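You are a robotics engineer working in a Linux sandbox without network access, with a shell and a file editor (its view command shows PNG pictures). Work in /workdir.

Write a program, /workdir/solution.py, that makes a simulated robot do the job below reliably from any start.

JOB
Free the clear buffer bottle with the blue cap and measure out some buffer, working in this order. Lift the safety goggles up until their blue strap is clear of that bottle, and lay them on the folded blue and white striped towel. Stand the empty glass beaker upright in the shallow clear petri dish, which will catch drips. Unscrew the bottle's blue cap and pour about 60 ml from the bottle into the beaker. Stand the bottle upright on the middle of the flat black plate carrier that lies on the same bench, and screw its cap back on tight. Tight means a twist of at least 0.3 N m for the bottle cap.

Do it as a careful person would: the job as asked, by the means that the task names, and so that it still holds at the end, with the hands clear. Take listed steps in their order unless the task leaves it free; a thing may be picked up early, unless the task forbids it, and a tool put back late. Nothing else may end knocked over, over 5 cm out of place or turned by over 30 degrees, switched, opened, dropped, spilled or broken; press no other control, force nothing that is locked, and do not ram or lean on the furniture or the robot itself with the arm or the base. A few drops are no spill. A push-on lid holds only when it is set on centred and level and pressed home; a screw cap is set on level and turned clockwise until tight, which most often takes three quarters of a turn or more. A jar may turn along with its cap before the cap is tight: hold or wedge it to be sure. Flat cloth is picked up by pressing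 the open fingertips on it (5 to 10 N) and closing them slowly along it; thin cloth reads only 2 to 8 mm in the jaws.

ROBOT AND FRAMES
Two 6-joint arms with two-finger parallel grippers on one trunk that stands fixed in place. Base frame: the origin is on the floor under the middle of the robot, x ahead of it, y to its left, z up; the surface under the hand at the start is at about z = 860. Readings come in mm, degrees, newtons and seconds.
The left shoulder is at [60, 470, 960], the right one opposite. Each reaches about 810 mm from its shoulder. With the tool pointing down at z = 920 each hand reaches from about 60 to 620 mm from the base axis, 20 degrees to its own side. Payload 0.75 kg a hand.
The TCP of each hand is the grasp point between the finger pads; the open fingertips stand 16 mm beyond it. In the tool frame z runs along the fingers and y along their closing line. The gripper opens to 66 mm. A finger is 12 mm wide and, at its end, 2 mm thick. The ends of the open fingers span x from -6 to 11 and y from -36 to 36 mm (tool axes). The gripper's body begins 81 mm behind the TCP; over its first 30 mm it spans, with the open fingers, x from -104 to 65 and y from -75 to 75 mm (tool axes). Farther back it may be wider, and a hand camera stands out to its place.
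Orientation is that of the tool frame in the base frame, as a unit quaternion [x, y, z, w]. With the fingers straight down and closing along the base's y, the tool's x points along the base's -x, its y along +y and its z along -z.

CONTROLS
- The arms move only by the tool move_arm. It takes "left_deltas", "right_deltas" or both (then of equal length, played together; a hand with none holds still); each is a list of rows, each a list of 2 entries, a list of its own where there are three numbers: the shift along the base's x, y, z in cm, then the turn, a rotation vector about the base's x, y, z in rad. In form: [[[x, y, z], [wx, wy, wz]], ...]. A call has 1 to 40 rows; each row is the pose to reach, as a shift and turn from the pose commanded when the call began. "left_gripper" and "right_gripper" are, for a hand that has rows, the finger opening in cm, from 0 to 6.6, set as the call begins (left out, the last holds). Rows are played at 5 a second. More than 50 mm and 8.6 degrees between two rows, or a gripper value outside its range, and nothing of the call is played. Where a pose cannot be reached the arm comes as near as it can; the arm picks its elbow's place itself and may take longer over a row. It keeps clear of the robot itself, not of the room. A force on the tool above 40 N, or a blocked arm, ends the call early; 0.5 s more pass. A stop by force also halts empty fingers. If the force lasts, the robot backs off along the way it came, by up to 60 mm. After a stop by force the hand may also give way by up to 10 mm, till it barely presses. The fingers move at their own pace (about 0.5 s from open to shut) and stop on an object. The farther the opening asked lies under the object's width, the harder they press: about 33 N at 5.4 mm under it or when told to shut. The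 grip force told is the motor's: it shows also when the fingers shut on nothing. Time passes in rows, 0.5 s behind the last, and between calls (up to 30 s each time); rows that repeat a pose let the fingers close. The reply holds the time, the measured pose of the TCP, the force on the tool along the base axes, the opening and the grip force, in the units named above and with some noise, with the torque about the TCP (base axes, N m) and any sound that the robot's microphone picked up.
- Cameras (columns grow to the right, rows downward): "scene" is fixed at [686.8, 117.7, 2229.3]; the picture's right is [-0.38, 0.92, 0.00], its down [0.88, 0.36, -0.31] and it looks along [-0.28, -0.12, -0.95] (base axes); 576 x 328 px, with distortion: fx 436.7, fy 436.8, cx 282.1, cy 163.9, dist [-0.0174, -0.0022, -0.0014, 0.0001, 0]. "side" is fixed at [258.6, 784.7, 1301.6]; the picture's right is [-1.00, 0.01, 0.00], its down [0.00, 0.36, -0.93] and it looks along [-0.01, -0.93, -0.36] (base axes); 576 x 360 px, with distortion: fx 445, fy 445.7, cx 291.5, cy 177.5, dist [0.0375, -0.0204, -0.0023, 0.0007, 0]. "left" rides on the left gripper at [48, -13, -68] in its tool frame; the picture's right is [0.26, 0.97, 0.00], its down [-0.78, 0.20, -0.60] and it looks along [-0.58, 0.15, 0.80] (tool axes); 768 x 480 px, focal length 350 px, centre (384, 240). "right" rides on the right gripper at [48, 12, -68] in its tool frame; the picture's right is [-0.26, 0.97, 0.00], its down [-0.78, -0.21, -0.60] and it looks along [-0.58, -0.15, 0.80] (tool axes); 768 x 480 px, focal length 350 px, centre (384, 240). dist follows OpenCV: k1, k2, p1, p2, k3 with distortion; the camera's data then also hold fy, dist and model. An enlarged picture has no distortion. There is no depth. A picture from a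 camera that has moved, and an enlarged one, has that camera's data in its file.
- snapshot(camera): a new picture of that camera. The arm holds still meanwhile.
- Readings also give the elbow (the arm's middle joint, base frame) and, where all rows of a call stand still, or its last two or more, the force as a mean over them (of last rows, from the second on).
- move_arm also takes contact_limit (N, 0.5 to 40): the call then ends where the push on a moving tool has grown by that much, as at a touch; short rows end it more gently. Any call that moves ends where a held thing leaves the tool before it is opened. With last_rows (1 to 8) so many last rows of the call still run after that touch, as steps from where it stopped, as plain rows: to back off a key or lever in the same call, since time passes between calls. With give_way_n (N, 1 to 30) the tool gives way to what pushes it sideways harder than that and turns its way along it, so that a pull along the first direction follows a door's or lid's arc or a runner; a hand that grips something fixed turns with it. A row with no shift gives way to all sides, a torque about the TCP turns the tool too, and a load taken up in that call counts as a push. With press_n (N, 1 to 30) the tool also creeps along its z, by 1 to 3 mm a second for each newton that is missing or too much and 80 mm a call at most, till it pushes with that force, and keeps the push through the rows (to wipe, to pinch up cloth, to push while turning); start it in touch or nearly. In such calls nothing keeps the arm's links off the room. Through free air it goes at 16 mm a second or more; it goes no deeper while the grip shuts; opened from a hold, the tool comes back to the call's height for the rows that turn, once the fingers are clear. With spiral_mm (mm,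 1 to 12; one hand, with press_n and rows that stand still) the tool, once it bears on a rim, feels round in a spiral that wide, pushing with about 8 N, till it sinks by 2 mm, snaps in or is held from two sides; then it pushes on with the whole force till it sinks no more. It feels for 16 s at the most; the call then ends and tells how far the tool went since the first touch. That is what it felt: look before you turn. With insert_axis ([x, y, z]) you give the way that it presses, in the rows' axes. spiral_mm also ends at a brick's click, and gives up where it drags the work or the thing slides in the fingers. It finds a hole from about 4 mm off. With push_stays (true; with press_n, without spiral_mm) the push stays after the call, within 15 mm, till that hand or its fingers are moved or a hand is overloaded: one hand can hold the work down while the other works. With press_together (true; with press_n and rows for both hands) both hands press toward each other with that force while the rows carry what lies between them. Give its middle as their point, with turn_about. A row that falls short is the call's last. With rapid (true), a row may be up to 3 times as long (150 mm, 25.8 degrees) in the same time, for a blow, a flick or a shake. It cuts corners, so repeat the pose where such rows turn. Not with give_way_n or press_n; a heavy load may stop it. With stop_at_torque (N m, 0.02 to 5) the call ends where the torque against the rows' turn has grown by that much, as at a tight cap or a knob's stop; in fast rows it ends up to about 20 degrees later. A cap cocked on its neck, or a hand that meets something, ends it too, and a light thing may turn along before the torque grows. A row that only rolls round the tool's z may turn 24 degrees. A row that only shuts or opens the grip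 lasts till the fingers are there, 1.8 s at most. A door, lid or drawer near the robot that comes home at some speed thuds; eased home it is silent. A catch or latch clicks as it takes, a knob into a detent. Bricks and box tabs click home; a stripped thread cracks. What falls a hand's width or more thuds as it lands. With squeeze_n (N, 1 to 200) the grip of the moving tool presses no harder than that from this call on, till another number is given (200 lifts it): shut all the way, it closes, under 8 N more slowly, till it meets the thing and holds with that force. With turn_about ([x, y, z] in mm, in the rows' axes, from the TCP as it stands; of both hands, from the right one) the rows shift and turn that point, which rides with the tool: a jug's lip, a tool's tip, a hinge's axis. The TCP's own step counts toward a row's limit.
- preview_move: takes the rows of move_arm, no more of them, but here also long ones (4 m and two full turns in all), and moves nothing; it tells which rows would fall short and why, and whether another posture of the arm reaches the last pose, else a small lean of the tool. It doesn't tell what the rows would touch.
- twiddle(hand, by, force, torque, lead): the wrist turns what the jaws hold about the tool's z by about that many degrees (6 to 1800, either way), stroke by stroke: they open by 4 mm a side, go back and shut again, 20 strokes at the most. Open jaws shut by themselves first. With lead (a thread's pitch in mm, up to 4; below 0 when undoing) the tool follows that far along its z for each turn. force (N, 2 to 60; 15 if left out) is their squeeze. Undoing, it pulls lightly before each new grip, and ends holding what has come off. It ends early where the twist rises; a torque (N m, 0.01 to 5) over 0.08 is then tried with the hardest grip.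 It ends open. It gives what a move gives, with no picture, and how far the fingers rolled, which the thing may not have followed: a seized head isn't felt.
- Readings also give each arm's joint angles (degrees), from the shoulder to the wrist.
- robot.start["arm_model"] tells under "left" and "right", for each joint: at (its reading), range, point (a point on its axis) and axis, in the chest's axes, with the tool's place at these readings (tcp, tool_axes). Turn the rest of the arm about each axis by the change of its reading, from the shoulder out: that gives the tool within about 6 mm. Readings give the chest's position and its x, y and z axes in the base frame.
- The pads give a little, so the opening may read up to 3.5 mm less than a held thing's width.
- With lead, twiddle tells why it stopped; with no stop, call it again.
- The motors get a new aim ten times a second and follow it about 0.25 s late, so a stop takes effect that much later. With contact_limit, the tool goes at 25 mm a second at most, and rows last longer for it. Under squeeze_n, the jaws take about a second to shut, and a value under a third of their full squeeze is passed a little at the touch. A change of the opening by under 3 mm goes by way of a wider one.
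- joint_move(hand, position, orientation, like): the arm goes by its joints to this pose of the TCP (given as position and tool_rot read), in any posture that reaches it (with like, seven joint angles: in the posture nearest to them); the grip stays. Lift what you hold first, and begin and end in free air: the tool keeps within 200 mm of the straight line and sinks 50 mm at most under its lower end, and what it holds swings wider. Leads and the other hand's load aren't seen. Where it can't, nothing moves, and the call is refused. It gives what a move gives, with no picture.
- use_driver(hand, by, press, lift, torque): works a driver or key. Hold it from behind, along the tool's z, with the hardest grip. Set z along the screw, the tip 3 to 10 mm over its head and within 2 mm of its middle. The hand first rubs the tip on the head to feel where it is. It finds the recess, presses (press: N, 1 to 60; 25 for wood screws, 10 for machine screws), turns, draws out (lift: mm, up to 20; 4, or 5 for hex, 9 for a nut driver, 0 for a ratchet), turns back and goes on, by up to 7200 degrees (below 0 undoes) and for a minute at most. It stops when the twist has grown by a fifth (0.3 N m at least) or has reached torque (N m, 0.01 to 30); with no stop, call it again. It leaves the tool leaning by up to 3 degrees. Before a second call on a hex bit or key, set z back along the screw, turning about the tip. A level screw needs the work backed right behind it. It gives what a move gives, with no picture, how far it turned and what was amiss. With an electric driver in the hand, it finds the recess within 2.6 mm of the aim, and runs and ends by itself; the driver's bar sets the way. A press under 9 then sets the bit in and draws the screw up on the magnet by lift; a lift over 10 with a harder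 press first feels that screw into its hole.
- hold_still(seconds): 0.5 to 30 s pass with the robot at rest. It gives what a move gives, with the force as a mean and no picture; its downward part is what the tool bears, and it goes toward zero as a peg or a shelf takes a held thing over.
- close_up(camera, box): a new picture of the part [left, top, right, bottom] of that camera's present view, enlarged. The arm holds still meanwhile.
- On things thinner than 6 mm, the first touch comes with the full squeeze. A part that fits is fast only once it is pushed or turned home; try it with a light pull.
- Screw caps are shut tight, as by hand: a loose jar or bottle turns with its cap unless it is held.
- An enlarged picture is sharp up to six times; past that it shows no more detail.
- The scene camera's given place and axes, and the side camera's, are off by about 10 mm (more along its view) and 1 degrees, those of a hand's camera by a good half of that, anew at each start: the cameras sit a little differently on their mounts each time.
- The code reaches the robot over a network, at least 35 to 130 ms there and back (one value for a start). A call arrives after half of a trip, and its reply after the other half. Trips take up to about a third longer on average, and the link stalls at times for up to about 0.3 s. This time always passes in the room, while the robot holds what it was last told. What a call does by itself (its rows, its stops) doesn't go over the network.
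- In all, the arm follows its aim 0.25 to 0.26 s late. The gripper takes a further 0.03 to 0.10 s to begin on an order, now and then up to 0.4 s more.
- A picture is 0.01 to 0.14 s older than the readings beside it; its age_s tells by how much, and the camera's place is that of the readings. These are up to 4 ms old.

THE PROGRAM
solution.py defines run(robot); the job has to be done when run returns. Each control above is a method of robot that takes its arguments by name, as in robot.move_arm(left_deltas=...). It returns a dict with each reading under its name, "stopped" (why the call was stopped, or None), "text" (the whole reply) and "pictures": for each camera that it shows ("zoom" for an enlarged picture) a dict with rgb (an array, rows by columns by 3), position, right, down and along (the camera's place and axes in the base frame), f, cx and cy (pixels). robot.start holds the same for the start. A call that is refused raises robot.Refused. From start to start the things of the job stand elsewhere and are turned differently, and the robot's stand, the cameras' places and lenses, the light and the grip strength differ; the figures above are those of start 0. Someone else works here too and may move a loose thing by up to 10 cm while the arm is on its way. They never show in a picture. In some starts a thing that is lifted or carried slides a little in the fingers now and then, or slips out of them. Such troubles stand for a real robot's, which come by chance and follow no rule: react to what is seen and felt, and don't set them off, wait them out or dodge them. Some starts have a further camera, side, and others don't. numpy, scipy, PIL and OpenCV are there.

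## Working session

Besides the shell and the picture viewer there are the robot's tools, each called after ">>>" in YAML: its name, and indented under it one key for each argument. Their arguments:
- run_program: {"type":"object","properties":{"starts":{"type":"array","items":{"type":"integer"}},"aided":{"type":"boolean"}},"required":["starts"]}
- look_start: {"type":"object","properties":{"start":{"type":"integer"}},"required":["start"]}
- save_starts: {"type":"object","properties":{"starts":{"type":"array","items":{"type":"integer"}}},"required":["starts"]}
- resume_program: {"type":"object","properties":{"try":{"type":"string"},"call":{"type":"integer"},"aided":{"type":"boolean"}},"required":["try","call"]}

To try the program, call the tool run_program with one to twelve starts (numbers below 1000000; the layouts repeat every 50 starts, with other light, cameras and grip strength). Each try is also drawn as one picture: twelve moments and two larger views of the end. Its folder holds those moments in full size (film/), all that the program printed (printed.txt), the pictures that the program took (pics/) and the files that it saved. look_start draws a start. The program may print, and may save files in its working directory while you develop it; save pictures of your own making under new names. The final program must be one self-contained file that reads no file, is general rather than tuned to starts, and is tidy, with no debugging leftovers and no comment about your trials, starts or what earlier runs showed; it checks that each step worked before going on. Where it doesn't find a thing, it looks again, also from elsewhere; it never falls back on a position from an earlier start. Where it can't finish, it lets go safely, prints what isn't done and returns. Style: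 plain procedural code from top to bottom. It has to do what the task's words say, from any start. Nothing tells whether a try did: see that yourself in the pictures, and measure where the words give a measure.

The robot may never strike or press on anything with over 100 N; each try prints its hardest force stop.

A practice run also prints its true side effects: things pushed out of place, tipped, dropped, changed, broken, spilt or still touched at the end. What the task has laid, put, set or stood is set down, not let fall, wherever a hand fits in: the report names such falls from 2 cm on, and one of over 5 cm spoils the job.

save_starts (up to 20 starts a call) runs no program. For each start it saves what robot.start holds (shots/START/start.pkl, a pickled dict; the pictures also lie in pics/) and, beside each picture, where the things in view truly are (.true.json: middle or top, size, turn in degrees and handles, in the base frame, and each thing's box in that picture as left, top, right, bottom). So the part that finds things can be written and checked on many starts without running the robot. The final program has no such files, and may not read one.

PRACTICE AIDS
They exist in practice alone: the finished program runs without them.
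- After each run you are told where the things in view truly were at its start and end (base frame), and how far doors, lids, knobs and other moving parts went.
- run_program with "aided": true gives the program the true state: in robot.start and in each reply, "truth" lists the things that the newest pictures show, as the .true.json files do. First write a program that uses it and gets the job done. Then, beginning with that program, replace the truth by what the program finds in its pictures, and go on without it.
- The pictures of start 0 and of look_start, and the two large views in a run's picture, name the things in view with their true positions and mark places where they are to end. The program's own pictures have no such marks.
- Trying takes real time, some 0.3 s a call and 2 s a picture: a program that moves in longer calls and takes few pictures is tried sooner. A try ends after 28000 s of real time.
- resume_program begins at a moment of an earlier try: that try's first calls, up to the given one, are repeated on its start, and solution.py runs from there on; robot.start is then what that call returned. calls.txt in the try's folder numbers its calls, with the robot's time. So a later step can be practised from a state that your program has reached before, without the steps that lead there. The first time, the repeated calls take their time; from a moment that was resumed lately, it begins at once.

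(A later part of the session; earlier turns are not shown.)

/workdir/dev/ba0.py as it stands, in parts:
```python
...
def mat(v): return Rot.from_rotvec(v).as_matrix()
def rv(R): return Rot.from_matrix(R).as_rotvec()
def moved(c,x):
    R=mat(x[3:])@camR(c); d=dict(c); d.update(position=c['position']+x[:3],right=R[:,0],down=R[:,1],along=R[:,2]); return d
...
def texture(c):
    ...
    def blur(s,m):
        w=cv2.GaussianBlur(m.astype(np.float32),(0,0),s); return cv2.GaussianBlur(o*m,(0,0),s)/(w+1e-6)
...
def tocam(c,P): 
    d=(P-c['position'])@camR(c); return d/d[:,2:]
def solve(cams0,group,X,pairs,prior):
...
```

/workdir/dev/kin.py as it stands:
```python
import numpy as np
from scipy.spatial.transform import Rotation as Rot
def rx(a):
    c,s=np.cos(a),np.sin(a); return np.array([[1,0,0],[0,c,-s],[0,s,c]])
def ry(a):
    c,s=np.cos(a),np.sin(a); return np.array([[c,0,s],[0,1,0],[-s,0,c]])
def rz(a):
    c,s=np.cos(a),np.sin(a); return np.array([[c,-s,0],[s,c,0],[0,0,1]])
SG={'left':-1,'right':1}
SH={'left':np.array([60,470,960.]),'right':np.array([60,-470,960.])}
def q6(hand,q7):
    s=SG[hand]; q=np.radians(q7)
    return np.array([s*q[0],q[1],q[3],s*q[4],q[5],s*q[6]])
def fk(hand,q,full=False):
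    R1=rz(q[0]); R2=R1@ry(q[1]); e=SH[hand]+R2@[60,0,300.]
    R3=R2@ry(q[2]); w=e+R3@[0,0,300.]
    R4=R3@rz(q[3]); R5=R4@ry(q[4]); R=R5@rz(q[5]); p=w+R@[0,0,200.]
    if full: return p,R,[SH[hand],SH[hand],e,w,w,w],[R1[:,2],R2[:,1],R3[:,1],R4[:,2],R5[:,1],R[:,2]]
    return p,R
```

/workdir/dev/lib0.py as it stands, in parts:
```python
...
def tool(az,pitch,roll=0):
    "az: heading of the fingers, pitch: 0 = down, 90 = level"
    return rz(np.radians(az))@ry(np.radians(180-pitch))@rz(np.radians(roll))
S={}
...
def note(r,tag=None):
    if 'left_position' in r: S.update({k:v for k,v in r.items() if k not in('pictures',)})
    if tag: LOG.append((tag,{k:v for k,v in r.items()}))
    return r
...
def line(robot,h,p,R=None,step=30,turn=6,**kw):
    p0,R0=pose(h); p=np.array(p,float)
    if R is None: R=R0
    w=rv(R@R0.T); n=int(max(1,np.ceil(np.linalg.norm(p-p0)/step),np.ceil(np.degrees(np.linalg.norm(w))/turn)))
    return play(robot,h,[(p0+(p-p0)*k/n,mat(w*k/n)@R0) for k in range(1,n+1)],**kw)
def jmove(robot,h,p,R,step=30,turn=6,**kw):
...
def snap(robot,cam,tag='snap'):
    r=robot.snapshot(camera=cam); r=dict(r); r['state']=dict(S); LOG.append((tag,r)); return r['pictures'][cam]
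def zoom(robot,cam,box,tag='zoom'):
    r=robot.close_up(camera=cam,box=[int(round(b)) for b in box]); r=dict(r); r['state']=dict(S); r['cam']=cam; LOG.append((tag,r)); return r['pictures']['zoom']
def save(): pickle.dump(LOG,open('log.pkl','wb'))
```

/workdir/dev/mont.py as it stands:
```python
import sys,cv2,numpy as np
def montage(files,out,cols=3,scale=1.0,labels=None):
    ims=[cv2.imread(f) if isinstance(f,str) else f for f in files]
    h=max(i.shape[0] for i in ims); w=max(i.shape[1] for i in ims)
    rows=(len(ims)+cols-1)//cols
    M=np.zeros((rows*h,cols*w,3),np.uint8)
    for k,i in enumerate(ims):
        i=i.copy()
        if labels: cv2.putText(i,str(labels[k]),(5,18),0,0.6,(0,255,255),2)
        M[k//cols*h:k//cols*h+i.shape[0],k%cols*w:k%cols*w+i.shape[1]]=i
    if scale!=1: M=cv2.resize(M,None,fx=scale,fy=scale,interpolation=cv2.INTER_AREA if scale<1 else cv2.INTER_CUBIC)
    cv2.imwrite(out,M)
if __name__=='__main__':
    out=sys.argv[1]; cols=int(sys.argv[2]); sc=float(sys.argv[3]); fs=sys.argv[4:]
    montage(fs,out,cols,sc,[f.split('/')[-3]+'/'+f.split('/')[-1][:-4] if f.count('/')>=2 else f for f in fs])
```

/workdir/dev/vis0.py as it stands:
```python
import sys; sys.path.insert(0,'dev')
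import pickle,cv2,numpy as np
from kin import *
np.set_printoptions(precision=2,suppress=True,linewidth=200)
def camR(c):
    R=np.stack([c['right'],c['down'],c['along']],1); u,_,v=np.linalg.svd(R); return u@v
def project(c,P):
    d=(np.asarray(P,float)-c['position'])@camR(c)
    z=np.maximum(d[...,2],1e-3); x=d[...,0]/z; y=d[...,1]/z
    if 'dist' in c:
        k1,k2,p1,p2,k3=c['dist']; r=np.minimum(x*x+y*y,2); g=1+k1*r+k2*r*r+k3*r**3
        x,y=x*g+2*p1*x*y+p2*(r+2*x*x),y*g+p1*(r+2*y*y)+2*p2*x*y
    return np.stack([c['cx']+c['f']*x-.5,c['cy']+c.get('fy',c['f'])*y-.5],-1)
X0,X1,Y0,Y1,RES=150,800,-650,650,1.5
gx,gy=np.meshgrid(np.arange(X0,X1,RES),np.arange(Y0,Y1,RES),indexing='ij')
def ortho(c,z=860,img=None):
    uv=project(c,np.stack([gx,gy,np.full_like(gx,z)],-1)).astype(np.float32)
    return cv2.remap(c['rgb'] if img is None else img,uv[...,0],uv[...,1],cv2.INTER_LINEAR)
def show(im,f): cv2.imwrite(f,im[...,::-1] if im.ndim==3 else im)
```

```bash
cd /workdir; cat > dev/ba1.py <<'E'
exec(open('dev/ba0.py').read().split("if __name__")[0])
def match2(A,B,s=3,half=16,stride=16,thr=.6):
    (ta,ma),(tb,mb)=A,B; both=ma&mb
    ii,jj=np.nonzero(both); i0,i1,j0,j1=ii.min(),ii.max()+1,jj.min(),jj.max()+1
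    m=(ma&(cv2.erode(mb.astype(np.uint8),np.ones((2*s+1,2*s+1)),borderValue=0)>0))[i0:i1,j0:j1].astype(np.float32)
    a=ta[i0:i1,j0:j1]*m; pb=np.pad(tb,s)
    box=lambda x:cv2.blur(x,(2*half+1,2*half+1),borderType=cv2.BORDER_CONSTANT)[stride//2::stride,stride//2::stride]
    n=box(m); aa=box(a*a)
    I,J=np.meshgrid(np.arange(i0,i1,dtype=np.float32),np.arange(j0,j1,dtype=np.float32),indexing='ij')
    ci,cj=box(I*m)/(n+1e-9),box(J*m)/(n+1e-9)
    r=np.zeros((2*s+1,2*s+1)+n.shape,np.float32)
    for u in range(2*s+1):
        for v in range(2*s+1):
            b=pb[i0+u:i1+u,j0+v:j1+v]*m; r[u,v]=box(a*b)/np.sqrt(np.maximum(aa*box(b*b),1e-9))
    out=[]
    for p,q in zip(*np.nonzero(n>.5)):
        c=r[:,:,p,q]; u,v=np.unravel_index(c.argmax(),c.shape)
        if c[u,v]<thr or min(u,v)==0 or max(u,v)==2*s: continue
        g=np.array([c[u+1,v]-c[u-1,v],c[u,v+1]-c[u,v-1]])/2; x=(c[u+1,v+1]+c[u-1,v-1]-c[u+1,v-1]-c[u-1,v+1])/4
        d=-np.linalg.solve([[c[u+1,v]+c[u-1,v]-2*c[u,v],x],[x,c[u,v+1]+c[u,v-1]-2*c[u,v]]],g)
        if np.abs(d).max()>1: continue
        out.append([X0+RES*ci[p,q],Y0+RES*cj[p,q],860,X0+RES*(ci[p,q]+u-s+d[0]),Y0+RES*(cj[p,q]+v-s+d[1]),860,c[u,v]])
    return np.array(out).reshape(-1,7)
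def normal(P,R,pairs,group,n,soft):
    H=np.zeros((6*n,6*n)); g=np.zeros(6*n); E=[]
    for a,b,da,db in pairs:
        J=[];Q=[]
        for v,d in((a,da),(b,db)):
            p=P[v]; w=d@R[v].T; w=w*((860-p[2])/w[:,2])[:,None]; Q.append((p+w)[:,:2])
            A=np.zeros((len(w),2,3)); A[:,0,0]=A[:,1,1]=1; A[:,:,2]=-w[:,:2]/w[:,2:]
            K=np.cross(np.eye(3)[None],w[:,None,:]).transpose(0,2,1)
            J.append(np.concatenate([A,A@K],2))
        r=Q[0]-Q[1]; e=np.linalg.norm(r,axis=1); E.append(e); W=1/(1+(e/soft)**2)
        for v,j,sg in((a,J[0],1),(b,J[1],-1)): j[:,:,2]-=sg*r/(P[v][2]-860)/2
        Jf=np.concatenate([J[0],-J[1]],2); idx=np.r_[6*group[a]:6*group[a]+6,6*group[b]:6*group[b]+6]
        H[np.ix_(idx,idx)]+=np.einsum('nij,n,nik->jk',Jf,W,Jf); g[idx]+=np.einsum('nij,n,ni->j',Jf,W,r)
    return H,g,np.concatenate(E)
if __name__=='__main__':
    run=sys.argv[1]
    L=pickle.load(open(f'runs/{run}/log.pkl','rb'))
    cams,group,meta,X,pairs=pickle.load(open(f'runs/{run}/ba.pkl','rb'))
    pics=[list(r['pictures'].values())[0] for t,r in L if t in('snap','zoom')]
    for k,(c,p) in enumerate(zip(cams,pics)):
        c['rgb']=p['rgb']
        if k<len(meta): c['mask']=cv2.imread(f'pics/mask_{meta[k][0]}.png',0)>0
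    nh=len(meta);n=nh+1; prior=np.array([np.array([12,12,12,.05,.05,.05])]*nh+[np.array([8,8,12,.015,.015,.015])]).ravel()
    for rep in range(2):
        cur=[moved(c,X[g]) for c,g in zip(cams,group)]; T=[texture(c) for c in cur]; pairs=[]; N=[]
        for a in range(nh):
            for b in range(a+1,len(cams)):
                if (T[a][1]&T[b][1]).sum()<2500: continue
                m=match2(T[a],T[b])
                if len(m)>2: pairs.append((a,b,tocam(cur[a],m[:,:3]),tocam(cur[b],m[:,3:6]))); N.append(m[:,6])
        for it in range(6):
            cur=[moved(c,X[g]) for c,g in zip(cams,group)]
            H,g,E=normal([c['position'] for c in cur],[camR(c) for c in cur],pairs,group,n,.7)
            dx=np.linalg.solve(H+np.diag(1/prior**2),-g-X.ravel()/prior**2).reshape(n,6)
            for k in range(n): X[k]=np.r_[X[k][:3]+dx[k,:3],rv(mat(dx[k,3:])@mat(X[k][3:]))]
        N=np.concatenate(N)
        print(len(pairs),len(E),np.percentile(E,[50,75,90]),[(t,(N>t).sum(),np.median(E[N>t]).round(2)) for t in(.6,.7,.8,.9)],X[-1])
    for c in cams: c.pop('rgb'); c.pop('mask',None)
    pickle.dump((cams,group,meta,X,pairs),open(f'runs/{run}/ba1.pkl','wb'))
E
python3 dev/ba1.py 004_start2
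cat > dev/model0.py <<'E'
exec(open('dev/ba1.py').read().split("if __name__")[0])
cams,group,meta,X,pairs=pickle.load(open(f'runs/{sys.argv[1]}/ba1.pkl','rb'))
nh=len(meta);n=nh+1
cur=[moved(c,X[g]) for c,g in zip(cams,group)]
H,g,E=normal([c['position'] for c in cur],[camR(c) for c in cur],pairs,group,n,.7)
for k,(h,st) in enumerate(meta):
    c=cams[k]; q=q6(h,st[h+'_joint angles']); p,R,pts,ax=fk(h,q,True)
    J=np.array([np.r_[np.cross(a,c['position']-pt),a] for a,pt in zip(ax,pts)]).T
    cov=np.linalg.inv(H[6*k:6*k+6,6*k:6*k+6]+np.eye(6)*1e-6)
    dq=np.linalg.solve(J,X[k]); sd=np.sqrt(np.diag(np.linalg.inv(J)@cov@np.linalg.inv(J).T))
    tq=[np.cross((p-R[:,2]*120)-pt,[0,0,-1])@a for a,pt in zip(ax,pts)]
    print(k,np.degrees(q).round(),'dq',np.degrees(dq).round(1),'sd %.2f'%np.degrees(sd).max(),'arm',np.round(tq)[3:5])
E
python3 dev/model0.py 004_start2
```

```text
811 14483 [0.72 1.31 2.14] [(0.6, np.int64(14483), np.float64(0.72)), (0.7, np.int64(13480), np.float64(0.68)), (0.8, np.int64(11787), np.float64(0.62)), (0.9, np.int64(7895), np.float64(0.51))] [ -5.42   1.88 -17.67   0.01   0.    -0.02]
819 14719 [0.72 1.32 2.14] [(0.6, np.int64(14719), np.float64(0.72)), (0.7, np.int64(13668), np.float64(0.67)), (0.8, np.int64(11837), np.float64(0.61)), (0.9, np.int64(7910), np.float64(0.5))] [ -5.37   2.03 -17.74   0.01   0.    -0.02]Traceback (most recent call last):
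  File "/workdir/dev/model0.py", line 1, in <module>
    exec(open('dev/ba1.py').read().split("if __name__")[0])
    ~~~~^^^^^^^^^^^^^^^^^^^^^^^^^^^^^^^^^^^^^^^^^^^^^^^^^^^
  File "<string>", line 1
    exec(open('dev/ba0.py').read().split("
                                         ^
SyntaxError: unterminated string literal (detected at line 1)
```

```bash
cd /workdir; sed -i '1s/.*/from vis0 import */' dev/ba0.py; sed -i '1s/.*/from ba0 import */' dev/ba1.py; sed -i '1s/.*/from ba1 import */' dev/model0.py; python3 dev/model0.py 004_start2
cat > dev/intr.py <<'E'
from ba1 import *
cams,group,meta,X,pairs=pickle.load(open(f'runs/{sys.argv[1]}/ba1.pkl','rb'))
nh=len(meta);n=nh+1;prior=np.array([np.array([12,12,12,.05,.05,.05])]*nh+[np.array([8,8,12,.015,.015,.015])]).ravel()
pairs=[p for p in pairs if p[1]<nh]
for fs,k1,ox in[(1,0,0),(1.01,0,0),(.99,0,0),(1,.01,0),(1,-.01,0),(1,0,.003),(1,0,-.003)]:
    def U(d):
        d=d.copy(); d[:,:2]*=fs*(1+k1*(d[:,:2]**2).sum(1))[:,None]; d[:,:2]+=ox; return d
    pp=[(a,b,U(x),U(y)) for a,b,x,y in pairs]; Y=X.copy()
    for it in range(5):
        cur=[moved(c,Y[g]) for c,g in zip(cams,group)]
        H,g,E=normal([c['position'] for c in cur],[camR(c) for c in cur],pp,group,n,.7)
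        dx=np.linalg.solve(H+np.diag(1/prior**2),-g-Y.ravel()/prior**2).reshape(n,6)
        for k in range(n): Y[k]=np.r_[Y[k][:3]+dx[k,:3],rv(mat(dx[k,3:])@mat(Y[k][3:]))]
    print(fs,k1,ox,np.percentile(E,[50,75,90]))
E
python3 dev/intr.py 004_start2
```

```text
0 [ -4.  -4.  92.  -6.  97. -60.] dq [ 0.6  1.6 -3.  -1.7  1.3  0.3] sd 0.50 arm [ 8. -7.]
1 [-33.  36.  24. -16. 112.  60.] dq [  0.    6.8 -14.7  -1.8   8.4  -2.5] sd 0.73 arm [18. 12.]
2 [-26.   0.  84.   2. 113.  -7.] dq [ 0.   3.  -4.4 -1.1  2.1 -0.2] sd 0.25 arm [ -2. -24.]
3 [-47.  -9.  90.  -9.  94. 100.] dq [ 0.7  1.  -2.7 -0.8  2.6  0.2] sd 0.27 arm [13.  7.]
4 [-21. -10.  87.  -8. 117.   4.] dq [-0.1  3.  -3.8 -1.   1.5 -0.4] sd 0.10 arm [  9. -18.]
5 [-32.   2.  70. -14. 119. -56.] dq [ 1.2  2.6 -4.1 -1.4  2.   0.4] sd 0.26 arm [ 16. -13.]
6 [ -6.   1.  76. -10.  89.   0.] dq [-0.3  1.5 -3.3 -1.4  2.1 -0.8] sd 0.61 arm [14. 18.]
7 [-48. -17. 100.   6.  88. -39.] dq [ 1.3  1.1 -2.4 -1.8  1.2  1.2] sd 0.25 arm [-9. 13.]
8 [-26.  25.  35.  -2. 115. -17.] dq [  0.3   6.1 -11.8  -1.8   6.4  -0.4] sd 1.90 arm [2. 6.]
9 [-17.   1.  72.   0. 107.   0.] dq [-0.4  3.  -4.8 -1.3  2.6 -0.8] sd 0.28 arm [-1. -1.]
10 [-19.  21.  43.   4. 110.  19.] dq [-0.4  3.7 -7.3 -1.2  4.2 -0.4] sd 0.87 arm [-5. 10.]
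11 [-38.  34.  40.   0. 121. -43.] dq [ 0.5  4.7 -9.7 -1.2  5.2  0.3] sd 0.57 arm [ -0. -19.]
12 [-24.  -5.  90.   2.  93. -76.] dq [ 1.   1.5 -3.1 -1.8  1.4  0.8] sd 0.49 arm [-3.  4.]
13 [-53.  12.  69.  -3. 102.  17.] dq [ 0.5  1.9 -4.1 -1.3  2.9  0.1] sd 0.07 arm [ 4. -4.]
14 [ -18.  -20.  111.  -24.   48. -162.] dq [ 0.8 -0.5  0.4 -1.8  0.5  0.8] sd 0.08 arm [24. 49.]
15 [ 19. -56. 132. -39.  56. 165.] dq [-1.5 -0.6  0.4  0.5 -0.5 -2.3] sd 0.21 arm [40. 50.]
16 [-46.  11.  75.  17.  74.  73.] dq [-0.5  0.3 -1.3 -0.9  1.6 -0.6] sd 0.06 arm [-22.  26.]
17 [-46.  10.  83.  32.  22. 107.] dq [-0.3 -1.4  2.5  0.8 -0.6 -2.6] sd 0.23 arm [-15.  62.]
18 [-23. -37. 133.  -8.  39. 140.] dq [ 0.1 -0.6 -0.2 -0.9  1.  -0.6] sd 0.37 arm [ 7. 57.]
19 [-55. -54. 133.  50.  78.  72.] dq [-2.7  1.  -0.2 -0.   1.8 -2.8] sd 0.39 arm [-59.  24.]
20 [ -67.    2.   78.    4.   66. -174.] dq [ 0.8 -2.1  2.2 -1.5 -0.4  0.5] sd 0.37 arm [-5. 44.]
21 [ -59.  -24.  119.   22.   50. -136.] dq [ 1.8 -1.2  0.3 -3.2 -0.4  2.7] sd 0.13 arm [-23.  42.]
22 [ -67.   -4.  104.    6.   30. -175.] dq [ 2.4 -2.1  2.1 -6.3 -0.4  5. ] sd 0.60 arm [-4. 61.]
23 [ -61.  -13.  111.   10.   45. -127.] dq [ 1.7 -1.2  0.8 -3.2 -0.2  2.7] sd 0.38 arm [-10.  48.]
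24 [ -66.    4.   86.   26.   35. -123.] dq [ 1.3 -2.4  3.  -3.5 -1.8  2.1] sd 0.23 arm [-20.  59.]
25 [-28. -19. 110.  -6.  64. -83.] dq [ 1.8  0.5 -1.5 -2.7  1.2  1.9] sd 0.14 arm [ 8. 34.]
26 [  55.   15.   61.   -6.  111. -103.] dq [ 0.8 -1.5  2.  -1.7  0.  -1.7] sd 8.33 arm [ 7. -8.]
27 [ 57.  10.  70.  -1. 102. -94.] dq [-0.1  1.1 -1.5 -1.2  2.1 -3.5] sd 0.95 arm [ 2. -2.]
28 [ 27.  24.  53.  -1. 103.  -2.] dq [ 0.6 -0.7  0.9 -1.7  1.3 -2.9] sd 0.46 arm [1. 1.]
29 [26.  0. 91. 13. 75.  5.] dq [ 1.1 -0.6  0.6 -2.2  1.  -2.3] sd 0.17 arm [-17.  18.]
30 [ 18.  17.  65.  17. 111. 110.] dq [ 0.6  1.  -1.7 -1.1  2.6 -2.5] sd 0.50 arm [-22. -17.]
31 [ 13.  12.  68. -11. 119. -69.] dq [ 0.8 -0.4  0.3 -1.1  1.7 -2.4] sd 0.17 arm [ 13. -26.]
32 [ 45.   2.  74.  -0. 105.  10.] dq [ 1.   0.5 -0.9 -1.7  2.  -2.5] sd 0.10 arm [ 1. -2.]
33 [ 76.  26.  54. -23.  82.  -9.] dq [ 0.3  0.2 -0.1 -1.8  1.8 -2.9] sd 0.28 arm [30. 25.]
34 [ 40.   8.  62.   5. 120.  67.] dq [ 0.9  0.6 -0.8 -1.5  1.8 -2.5] sd 0.26 arm [ -5. -13.]
35 [ 59.  28.  38.   0. 112.   2.] dq [ 0.6  0.7 -1.4 -1.7  2.3 -2.8] sd 0.30 arm [-1.  2.]
36 [ 26. -17. 102.   3.  93. -75.] dq [ 1.5 -0.  -0.5 -1.8  1.9 -1.8] sd 0.14 arm [-4.  3.]
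37 [ 50.   1.  80.   0.  97. -71.] dq [ 0.5  0.6 -1.2 -1.6  2.1 -2.9] sd 0.19 arm [-1.  3.]
38 [ 54.   9.  69.  -1. 107.   6.] dq [ 0.7  0.7 -1.3 -1.6  2.2 -2.7] sd 0.13 arm [ 2. -6.]
39 [ 7. -3. 88. 18. 86. -4.] dq [ 0.9 -0.7  0.5 -1.9  1.4 -2.6] sd 0.15 arm [-24.  13.]
40 [ 46. -21. 111.  10.  52.  81.] dq [ 1.5  0.5 -1.  -3.3  2.  -1.3] sd 0.07 arm [-11.  48.]
41 [ 13. -16. 111.  45.  65.  42.] dq [ 1.1 -0.5  0.1 -2.2  0.9 -2.5] sd 0.08 arm [-51.  18.]
42 [ 55.   9.  72. -23.  62. 168.] dq [ 0.7  0.4 -0.6 -2.   2.4 -2.9] sd 0.14 arm [27. 45.]
43 [ 65.  -9.  96. -45.  51. 148.] dq [ 1.2  0.5 -0.4 -2.6  2.8 -2.2] sd 0.26 arm [44. 39.]
44 [ 51. -11. 107.  67.  31.  21.] dq [ 0.4  0.3  0.1 -1.1  1.  -4.5] sd 0.41 arm [-38.  23.]
45 [ 34.  -2.  93.  19.  52. 101.] dq [ 1.   0.4 -1.  -2.9  2.1 -1.8] sd 0.23 arm [-21.  46.]
46 [ 64. -10.  97. -28.  62. -79.] dq [ 0.8  0.4 -0.5 -2.1  2.1 -2.6] sd 0.14 arm [33. 35.]
47 [  53.  -24.  127.   19.   21. -123.] dq [ 0.6  0.5 -0.4 -2.3  1.1 -2.4] sd 0.74 arm [-9. 62.]
48 [  -8.  -46.  133.   31.   64. -170.] dq [ 1.6 -0.5 -0.8 -2.7  1.9 -1.3] sd 0.31 arm [-37.  34.]
49 [ 36. -28. 139. -75.  48. -25.] dq [ 2.6 -0.1 -0.2 -1.3  4.4 -2.9] sd 0.15 arm [54. -8.]
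50 [  37.  -22.  112.  -41.   42. -104.] dq [ 1.7 -0.2  0.  -3.3  3.  -1.5] sd 0.18 arm [36. 44.]
51 [ 24.  -9.  91. -34.  68. -75.] dq [ 1.4 -0.6  0.6 -2.4  2.4 -2.1] sd 0.13 arm [41. 36.]
1 0 0 [0.7  1.27 2.08]
1.01 0 0 [0.73 1.3  2.12]
0.99 0 0 [0.71 1.27 2.08]
1 0.01 0 [0.75 1.34 2.15]
1 -0.01 0 [0.77 1.34 2.13]
1 0 0.003 [0.71 1.28 2.09]
1 0 -0.003 [0.71 1.27 2.08]
```

```bash
cd /workdir; cat > dev/model1.py <<'E'
from ba1 import *
cams,group,meta,X,pairs=pickle.load(open(f'runs/{sys.argv[1]}/ba1.pkl','rb'))
nh=len(meta);n=nh+1
cur=[moved(c,X[g]) for c,g in zip(cams,group)]
H,g,E=normal([c['position'] for c in cur],[camR(c) for c in cur],pairs,group,n,.7)
def grav(h,q):
    p,R,pts,ax=fk(h,q,True); e=pts[2]; w=pts[3]
    masses=[(.8,(SH[h]+e)/2,2),(.45,e+(w-e)*.3,3),(.3,e+(w-e)*.8,4),(.7,w+R@[-8,0,85],6)]
    return np.array([sum(np.cross(c-pts[j],[0,0,-9.81e-3*m])@ax[j] for m,c,l in masses if j<l) for j in range(6)])
D=[]
for k,(h,st) in enumerate(meta):
    c=cams[k]; q=q6(h,st[h+'_joint angles']); p,R=fk(h,q)
    pr,Rr=np.array(st[h+'_position']),Rot.from_quat(st[h+'_tool_rot']).as_matrix()
    cov=np.linalg.inv(H[6*k:6*k+6,6*k:6*k+6]+np.eye(6)*1e-6)*4+np.diag([.4**2]*3+[.001**2]*3)
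    D.append((h,q,grav(h,q),R.T@(c['position']-p),R.T@camR(c),cur[k]['position'],camR(cur[k]),np.linalg.cholesky(np.linalg.inv(cov)).T))
for h in('left','right'):
    a=np.array([d[3] for d in D if d[0]==h]); print(h,a.mean(0),a.std(0), np.degrees(np.std([rv(d[4]@[e for e in D if e[0]==h][0][4].T) for d in D if d[0]==h],0)))
def pred(x,d,use):
    h,q,t,pc,Rc=d[:5]; y=x[4:][(0 if h=='left' else 24):][:24]
    p,R=fk(h,q+np.radians(y[:6]+use[0]*y[6:12]*t+use[1]*y[12:18]*np.tanh(t/.03)))
    P=p+R@(pc+y[18:21]); Rm=R@mat(np.radians(y[21:24]))@Rc
    Gz=rz(np.radians(x[2])); o=np.array([400,0,860.])
    return o+Gz@(P-o)*(1+x[3]/100)+[x[0],x[1],0],Gz@Rm
for use in[(0,0),(1,0),(0,1),(1,1)]:
    def res(x,raw=False):
        r=[]
        for d in D:
            P,R=pred(x,d,use); e=np.r_[P-d[5],rv(R@d[6].T)]; r.append(e if raw else d[7]@e)
        return np.array(r) if raw else np.r_[np.ravel(r),x/10]
    o=least_squares(res,np.zeros(52),loss='soft_l1'); e=res(o.x,True); e[:,3:]=np.degrees(e[:,3:])
    print(use,'cost %.1f'%o.cost,'median abs',np.median(np.abs(e),0),'gauge',o.x[:4])
    for y in(o.x[4:28],o.x[28:]): print('  off',y[:6],'flex',y[6:12],'play',y[12:18],'mount',y[18:21],y[21:])
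print(e.round(1))
E
python3 dev/model1.py 004_start2
```

```text
left [ 49.79 -13.02 -67.89] [0.65 0.64 0.33] [0.09 0.09 0.06]
right [ 47.4   12.86 -67.57] [0.68 0.71 0.5 ] [0.09 0.06 0.06]
(0, 0) cost 90.9 median abs [0.42 0.44 0.46 0.08 0.07 0.06] gauge [ 1.43 -1.17 -0.83 -1.  ]
  off [ 0.22 -0.16  0.33 -1.04  0.05  1.73] flex [ 0.  0. -0. -0. -0.  0.] play [-0. -0. -0. -0. -0.  0.] mount [ -3.93  -2.96 -11.07] [ 0.38  0.39 -2.56]
  off [ 0.45  0.42 -0.69 -1.63  1.83 -3.32] flex [ 0. -0. -0.  0. -0. -0.] play [-0.  0. -0.  0.  0. -0.] mount [ 2.    0.53 -3.43] [ 0.19 -0.06 -0.52]
(1, 0) cost 86.4 median abs [0.38 0.48 0.45 0.07 0.07 0.05] gauge [ 1.49 -1.04 -0.81 -1.  ]
  off [ 0.2  -0.14  0.03 -1.04  0.1   1.39] flex [ 0.   -0.    0.08  0.27 -0.09 -0.72] play [ 0.  0. -0. -0.  0.  0.] mount [ -3.89  -2.7  -10.9 ] [ 0.37  0.4  -2.21]
  off [ 0.44  0.35 -0.78 -1.64  1.83 -3.66] flex [-0.    0.01  0.04 -0.05 -0.1  -1.01] play [-0. -0. -0.  0.  0. -0.] mount [ 1.95  0.83 -3.51] [ 0.18 -0.07 -0.16]
(0, 1) cost 88.7 median abs [0.4  0.46 0.47 0.07 0.07 0.05] gauge [ 1.46 -1.21 -0.83 -1.  ]
  off [ 0.22 -0.19  0.17 -1.04  0.06  1.31] flex [-0.  0.  0.  0.  0.  0.] play [-0.    0.02  0.17  0.03 -0.   -0.02] mount [ -3.82  -2.59 -11.04] [ 0.38  0.39 -2.12]
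  off [ 0.45  0.21 -0.34 -1.64  1.82 -3.16] flex [ 0. -0. -0.  0.  0.  0.] play [ 0.    0.22 -0.34 -0.   -0.01 -0.04] mount [ 2.09  0.4  -3.51] [ 0.19 -0.06 -0.66]
(1, 1) cost 85.3 median abs [0.39 0.46 0.45 0.08 0.07 0.05] gauge [ 1.53 -1.06 -0.82 -1.  ]
  off [ 0.2  -0.15  0.05 -1.03  0.1   1.56] flex [-0.   -0.01  0.06  0.41 -0.06 -4.14] play [ 0.    0.04  0.05 -0.03 -0.    0.15] mount [ -3.93  -2.84 -10.94] [ 0.38  0.4  -2.39]
  off [ 0.45  0.18 -0.39 -1.63  1.83 -3.74] flex [ 0.    0.01  0.04 -0.17 -0.1  -0.  ] play [-0.    0.18 -0.39  0.03 -0.   -0.04] mount [ 1.93  0.91 -3.51] [ 0.19 -0.06 -0.07]
[[ 1.8 -1.5  0.3  0.2  0.3  0.1]
 [ 0.9 -1.5 -1.   0.   0.1 -0. ]
 [ 0.1  0.4  0.5 -0.1  0.   0. ]
 [-1.2 -0.7 -1.4 -0.1 -0.2  0. ]
 [ 0.2  1.1  1.3 -0.2  0.2  0.1]
 [ 0.2  0.3  0.3 -0.1  0.1  0. ]
 [ 2.7  0.4  0.2  0.   0.3 -0.1]
 [ 1.6 -0.5 -0.2  0.1  0.3  0. ]
 [-1.6  0.3  0.5 -0.1 -0.2  0. ]
 [ 0.   1.4  0.3 -0.1  0.  -0.1]
 [ 1.  -0.7  0.7  0.1  0.1  0.1]
 [-0.4 -0.7 -0.7 -0.1  0.1  0.1]
 [-0.2 -0.7 -0.8  0.2  0.1  0. ]
 [ 0.1 -0.2  0.1 -0.  -0.  -0. ]
 [-0.   0.4  0.  -0.1 -0.1  0.1]
 [ 0.4  0.  -0.4 -0.   0.  -0.1]
 [ 0.  -0.4  0.7  0.1  0.  -0.1]
 [-0.4 -0.3 -0.1 -0.1 -0.  -0. ]
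 [ 0.  -0.4 -1.2  0.1  0.1  0. ]
 [ 0.1  0.6 -0.3 -0.1  0.  -0.1]
 [ 1.4 -0.8  0.3  0.   0.  -0.1]
 [ 0.5  0.5  0.2  0.1 -0.   0.1]
 [-5.  -2.7 -1.6  0.3 -0.9  0.2]
 [ 0.5  0.6  1.5 -0.1  0.1  0. ]
 [ 0.3 -2.1  0.4  0.2  0.   0.1]
 [-0.2 -0.2 -0.4  0.1 -0.  -0. ]
 [ 7.1  4.9 -0.5 -0.7  1.1  0.7]
 [-2.4 -0.2  1.5  0.1 -0.4 -0. ]
 [-0.4  1.5 -0.4 -0.1  0.  -0.1]
 [ 1.1 -0.1  1.  -0.   0.3  0.1]
 [-2.3  0.2 -0.9 -0.  -0.4 -0. ]
 [ 0.1 -0.2  0.3  0.   0.  -0. ]
 [-0.2  0.1 -0.2  0.  -0.  -0. ]
 [ 0.   0.9  0.4 -0.1 -0.2  0. ]
 [ 0.   0.7  0.4 -0.1  0.1 -0. ]
 [ 0.8 -0.2 -0.8  0.  -0.1  0.1]
 [ 1.2 -1.3 -0.7  0.1  0.   0.1]
 [-0.2  0.1 -1.2  0.1 -0.1 -0. ]
 [-0.4  0.1 -0.4 -0.  -0.   0. ]
 [-0.3  0.4 -0.5 -0.1 -0.  -0. ]
 [-0.  -0.2 -0.3  0.1 -0.   0. ]
 [ 0.3 -0.1  0.3 -0.   0.1  0. ]
 [ 0.6  0.7  0.5 -0.  -0.  -0.1]
 [ 0.8  0.9  1.  -0.1  0.1 -0.1]
 [-1.5 -0.1  2.  -0.1  0.  -0.2]
 [-1.2 -1.3 -0.9  0.1 -0.1  0.1]
 [ 0.2  0.2  0.3 -0.   0.  -0. ]
 [-0.2 -0.9  0.9 -0.1 -0.3 -0.1]
 [-0.6  0.4 -2.5  0.1 -0.2 -0. ]
 [-0.3  0.8 -0.3  0.1 -0.  -0. ]
 [ 0.4 -0.2  0.3  0.1  0.1  0. ]
 [ 0.1  0.5  0.  -0.1  0.  -0.1]]
```

```bash
cd /workdir; cat > dev/exp2.py <<'E'
def proj(c,P):
    d=np.array(P,float)-c['position']; z=d@c['along']
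    return c['cx']+c['f']*(d@c['right'])/z, c['cy']+c['f']*(d@c['down'])/z, z
def look(robot,cam,c,P,r,tag='zoom'):
    u,v,z=proj(c,P); H,W=c['rgb'].shape[:2]; h=r*c['f']/z; w=h*W/H
    u=np.clip(u,w,W-w); v=np.clip(v,h,H-h)
    return zoom(robot,cam,[u-w,v-h,u+w,v+h],tag)
def grip(robot,h,mm,n=4,**kw):
    return note(robot.move_arm(**{h+'_deltas':[[[0,0,0],[0,0,0]]]*n,h+'_gripper':mm/10},**kw))
def run(robot):
    note(robot.start,'start')
    side=robot.start['pictures']['side']
    p=np.array([450,330,1060.])
    jmove(robot,'left',p,tool(-30,0)); line(robot,'left',p,tool(-30,0))
    look(robot,'side',side,p+[0,0,60],110)
    jmove(robot,'left',p,tool(-30,0,90)); line(robot,'left',p,tool(-30,0,90))
    look(robot,'side',side,p+[0,0,60],110)
    look(robot,'side',side,p+[0,0,20],45)
    p=np.array([330,100,1120.])
    jmove(robot,'left',p,tool(-60,0,0)); line(robot,'left',p,tool(-60,0,0))
    jmove(robot,'right',[330,-330,1150],tool(20,20,0))
    jmove(robot,'right',[340,-80,1100],tool(85,70,0))
    c=snap(robot,'right')
    look(robot,'right',c,p+[0,0,30],70)
    jmove(robot,'left',p,tool(0,0,0)); line(robot,'left',p,tool(0,0,0))
    look(robot,'right',c,p+[0,0,30],70)
    jmove(robot,'right',[330,-330,1150],tool(20,20,0))
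    jmove(robot,'left',[480,330,1000],tool(0,0,0))
    for g in(66,40,20,0):
        grip(robot,'left',g); print(g,S['left_finger_gap'],S['left_finger_force']); snap(robot,'left')
    zoom(robot,'left',[384-96,170-60,384+96,170+60])
    grip(robot,'left',66)
    zoom(robot,'left',[384-192,170-120,384+192,170+120])
    save()
E
cat dev/kin.py dev/lib0.py dev/exp2.py > solution.py
```

```text
(no output)
```

>>> run_program:
  starts: [2]

```text
start 2: the program ran to its end; ended at 38 s after 29 calls; force stops 0; side effects: none; picture: runs/005_start2/film.png
truly, at the start (base frame, mm): safety goggles middle [365.0, 50.0, 897.0], turned -90.0 degrees; blotting towel top [285.0, -250.0, 876.0], turned -109.0 degrees; lab beaker middle [292.0, 248.0, 907.0], turned -101.0 degrees; petri dish top [429.0, 298.0, 864.0], turned 71.0 degrees; buffer bottle middle [375.0, 50.0, 934.0], turned -90.0 degrees; bench carrier top [555.0, -46.0, 884.0], turned -68.0 degrees; bottle cap middle [375.0, 50.0, 1003.0], turned -90.0 degrees; petri dish middle [429.0, 298.0, 867.0], turned 71.0 degrees; blotting towel middle [285.0, -250.0, 868.0], turned -109.0 degrees; teaching block middle [550.0, -610.0, 877.0], turned -82.0 degrees; plate lid middle [570.0, 170.0, 872.0], turned -6.0 degrees; microplate middle [570.0, 170.0, 867.0], turned -6.0 degrees; bench plate reader open key middle [671.0, -278.0, 1042.0], slid to -0.0 (shut 0.0, open 3.0); plate nest middle [570.0, 360.0, 872.0], turned -90.0 degrees
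truly, at the end (base frame, mm): safety goggles middle [365.0, 50.0, 897.0], turned -90.0 degrees; blotting towel top [285.0, -250.0, 876.0], turned -109.0 degrees; lab beaker middle [292.0, 248.0, 907.0], turned -101.0 degrees; petri dish top [429.0, 298.0, 864.0], turned 71.0 degrees; buffer bottle middle [375.0, 50.0, 934.0], turned -90.0 degrees; bench carrier top [555.0, -46.0, 884.0], turned -68.0 degrees; petri dish middle [429.0, 298.0, 867.0], turned 71.0 degrees; plate nest middle [570.0, 360.0, 872.0], turned -90.0 degrees; plate lid middle [570.0, 170.0, 872.0], turned -6.0 degrees; microplate middle [570.0, 170.0, 867.0], turned -6.0 degrees; microplate middle [580.0, 520.0, 867.0], turned -95.0 degrees; blotting towel middle [285.0, -250.0, 868.0], turned -109.0 degrees; bottle cap middle [375.0, 50.0, 1003.0], turned -90.0 degrees; bench plate reader open key middle [671.0, -278.0, 1042.0], slid to -0.0 (shut 0.0, open 3.0); microplate middle [590.0, 650.0, 867.0], turned -86.0 degrees; bench plate reader read key middle [671.0, -284.0, 945.0], slid to -0.0 (shut 0.0, open 3.0)
truly, parts that move: bench plate reader open key slides from 0 (shut) to 3 (open) mm: -0 at the start, -0 to -0 on the way, -0 at the end; barcode scan key slides from 0 (shut) to 3 (open) mm: -0 at the start, -0 to -0 on the way, -0 at the end; dispenser wash key slides from 0 (shut) to 3 (open) mm: -0 at the start, -0 to -0 on the way, -0 at the end; dispenser fill key slides from 0 (shut) to 3 (open) mm: -0 at the start, -0 to -0 on the way, -0 at the end; bench plate reader read key slides from 0 (shut) to 3 (open) mm: -0 at the start, -0 to -0 on the way, -0 at the end
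66 66.0 0.1
40 40.2 0.1
20 20.1 0.1
0 0.0 26.4
```

```bash
cd /workdir; python3 dev/mont.py pics/m1.png 3 0.75 $(ls runs/005_start2/pics/*.png | grep -v 000_)
```

```text
(no output)
```

View /workdir/pics/m1.png

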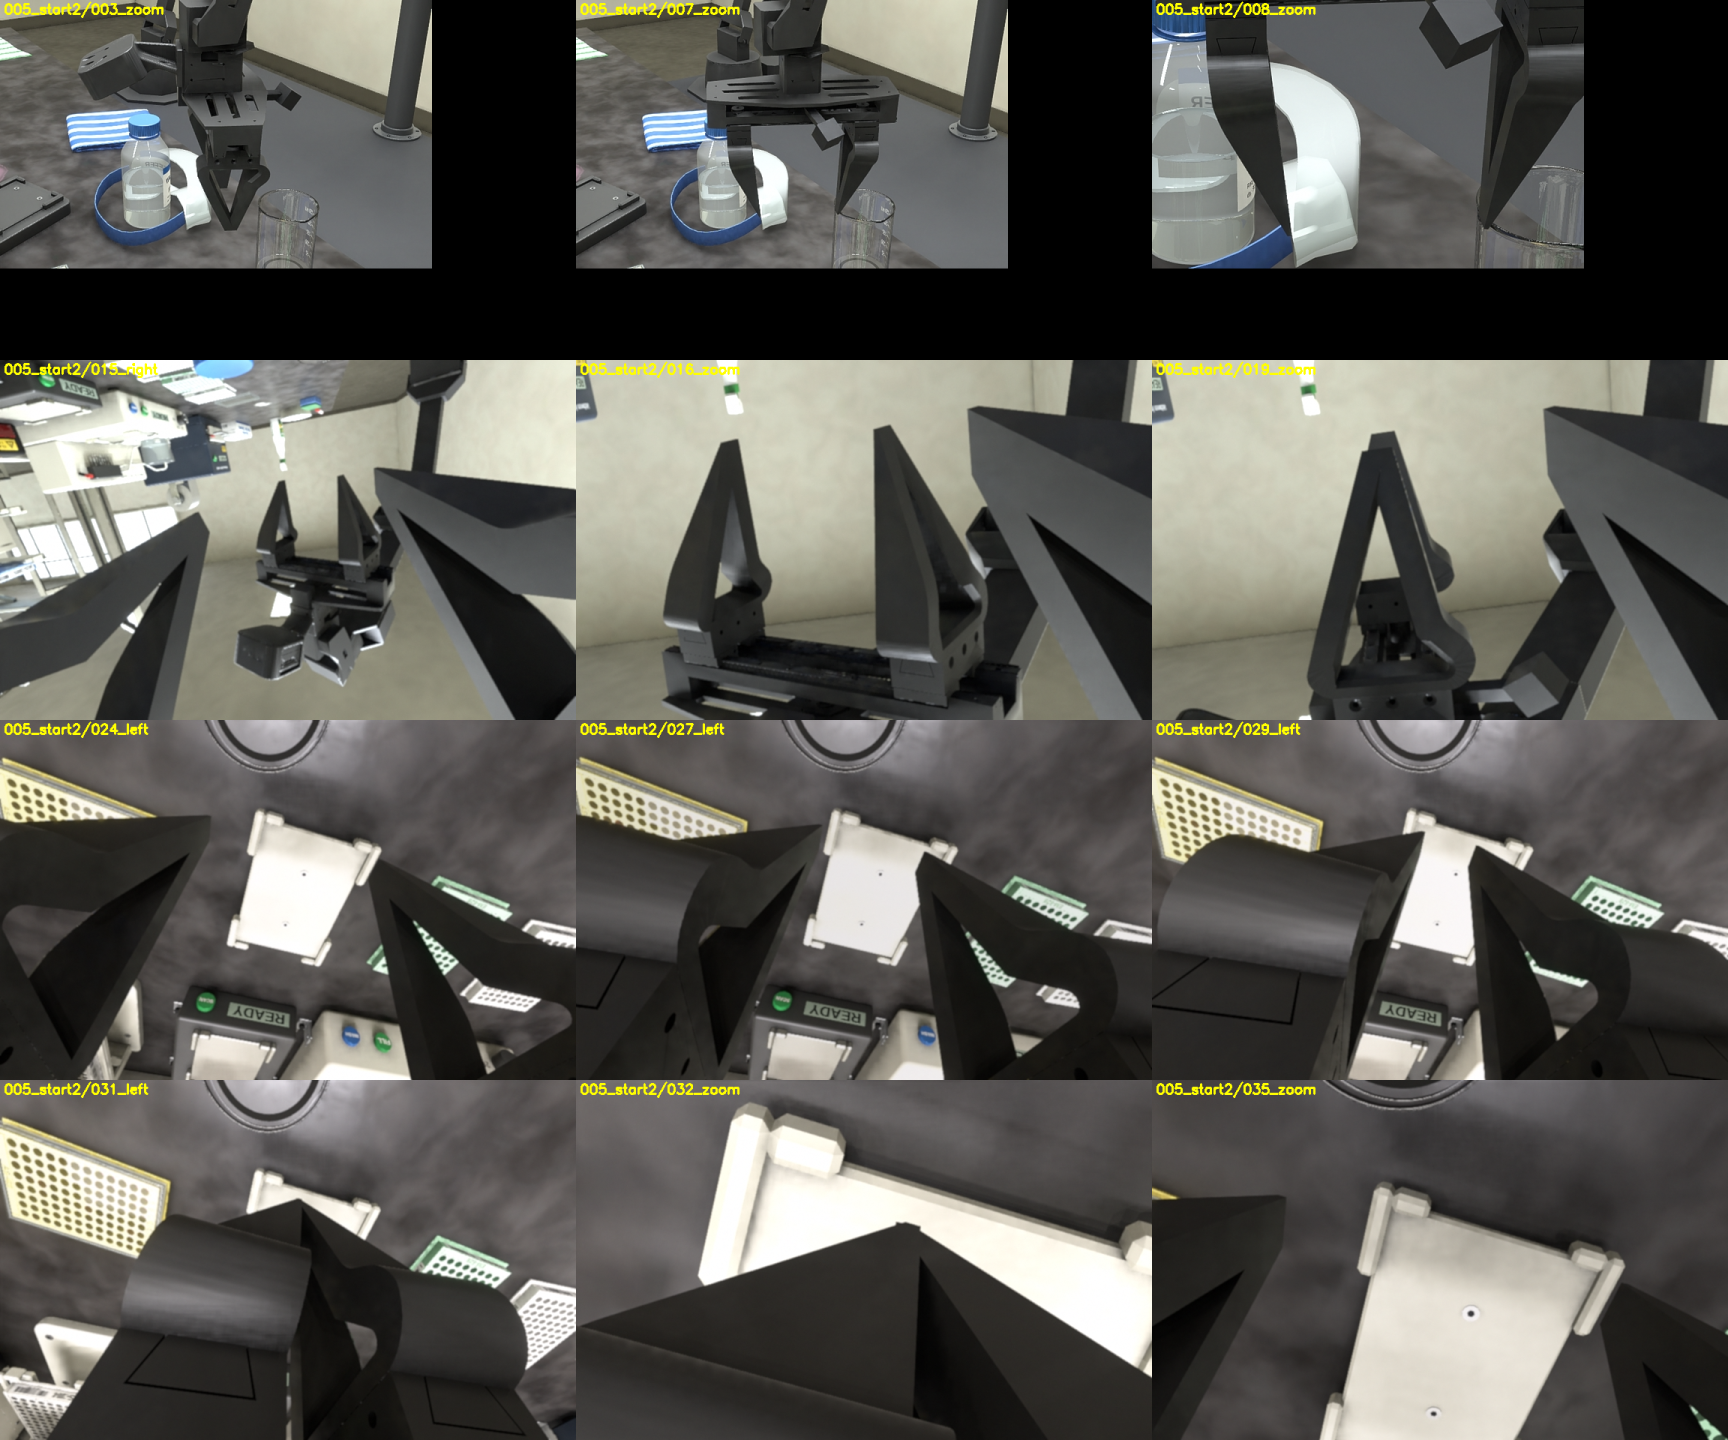

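```bash
cd /workdir; cat > dev/crop.py <<'E'
import cv2,numpy as np
def crop(f,x0,y0,x1,y1,k=4,gamma=.55,grid=10):
    im=cv2.imread(f) if isinstance(f,str) else f[...,::-1]
    im=im[y0:y1,x0:x1]; im=(255*(im/255.)**gamma).astype(np.uint8)
    im=cv2.resize(im,None,fx=k,fy=k,interpolation=cv2.INTER_CUBIC)
    for x in range(-(-x0//grid)*grid,x1,grid):
        cv2.line(im,((x-x0)*k,0),((x-x0)*k,6),(0,255,255))
        if x%(2*grid)==0: cv2.putText(im,str(x),((x-x0)*k-12,18),0,.35,(0,255,255))
    for y in range(-(-y0//grid)*grid,y1,grid):
        cv2.line(im,(0,(y-y0)*k),(6,(y-y0)*k),(0,255,255))
        if y%(2*grid)==0: cv2.putText(im,str(y),(8,(y-y0)*k+4),0,.35,(0,255,255))
    return im
E
python3 - <<'E'
import sys; sys.path.insert(0,'dev')
from crop import *
d='runs/005_start2/pics/'
cv2.imwrite('pics/m1.png',np.vstack([crop(d+f,200,110,600,260,4) for f in['024_left.png','029_left.png']]))
E
```

```text
(no output)
```

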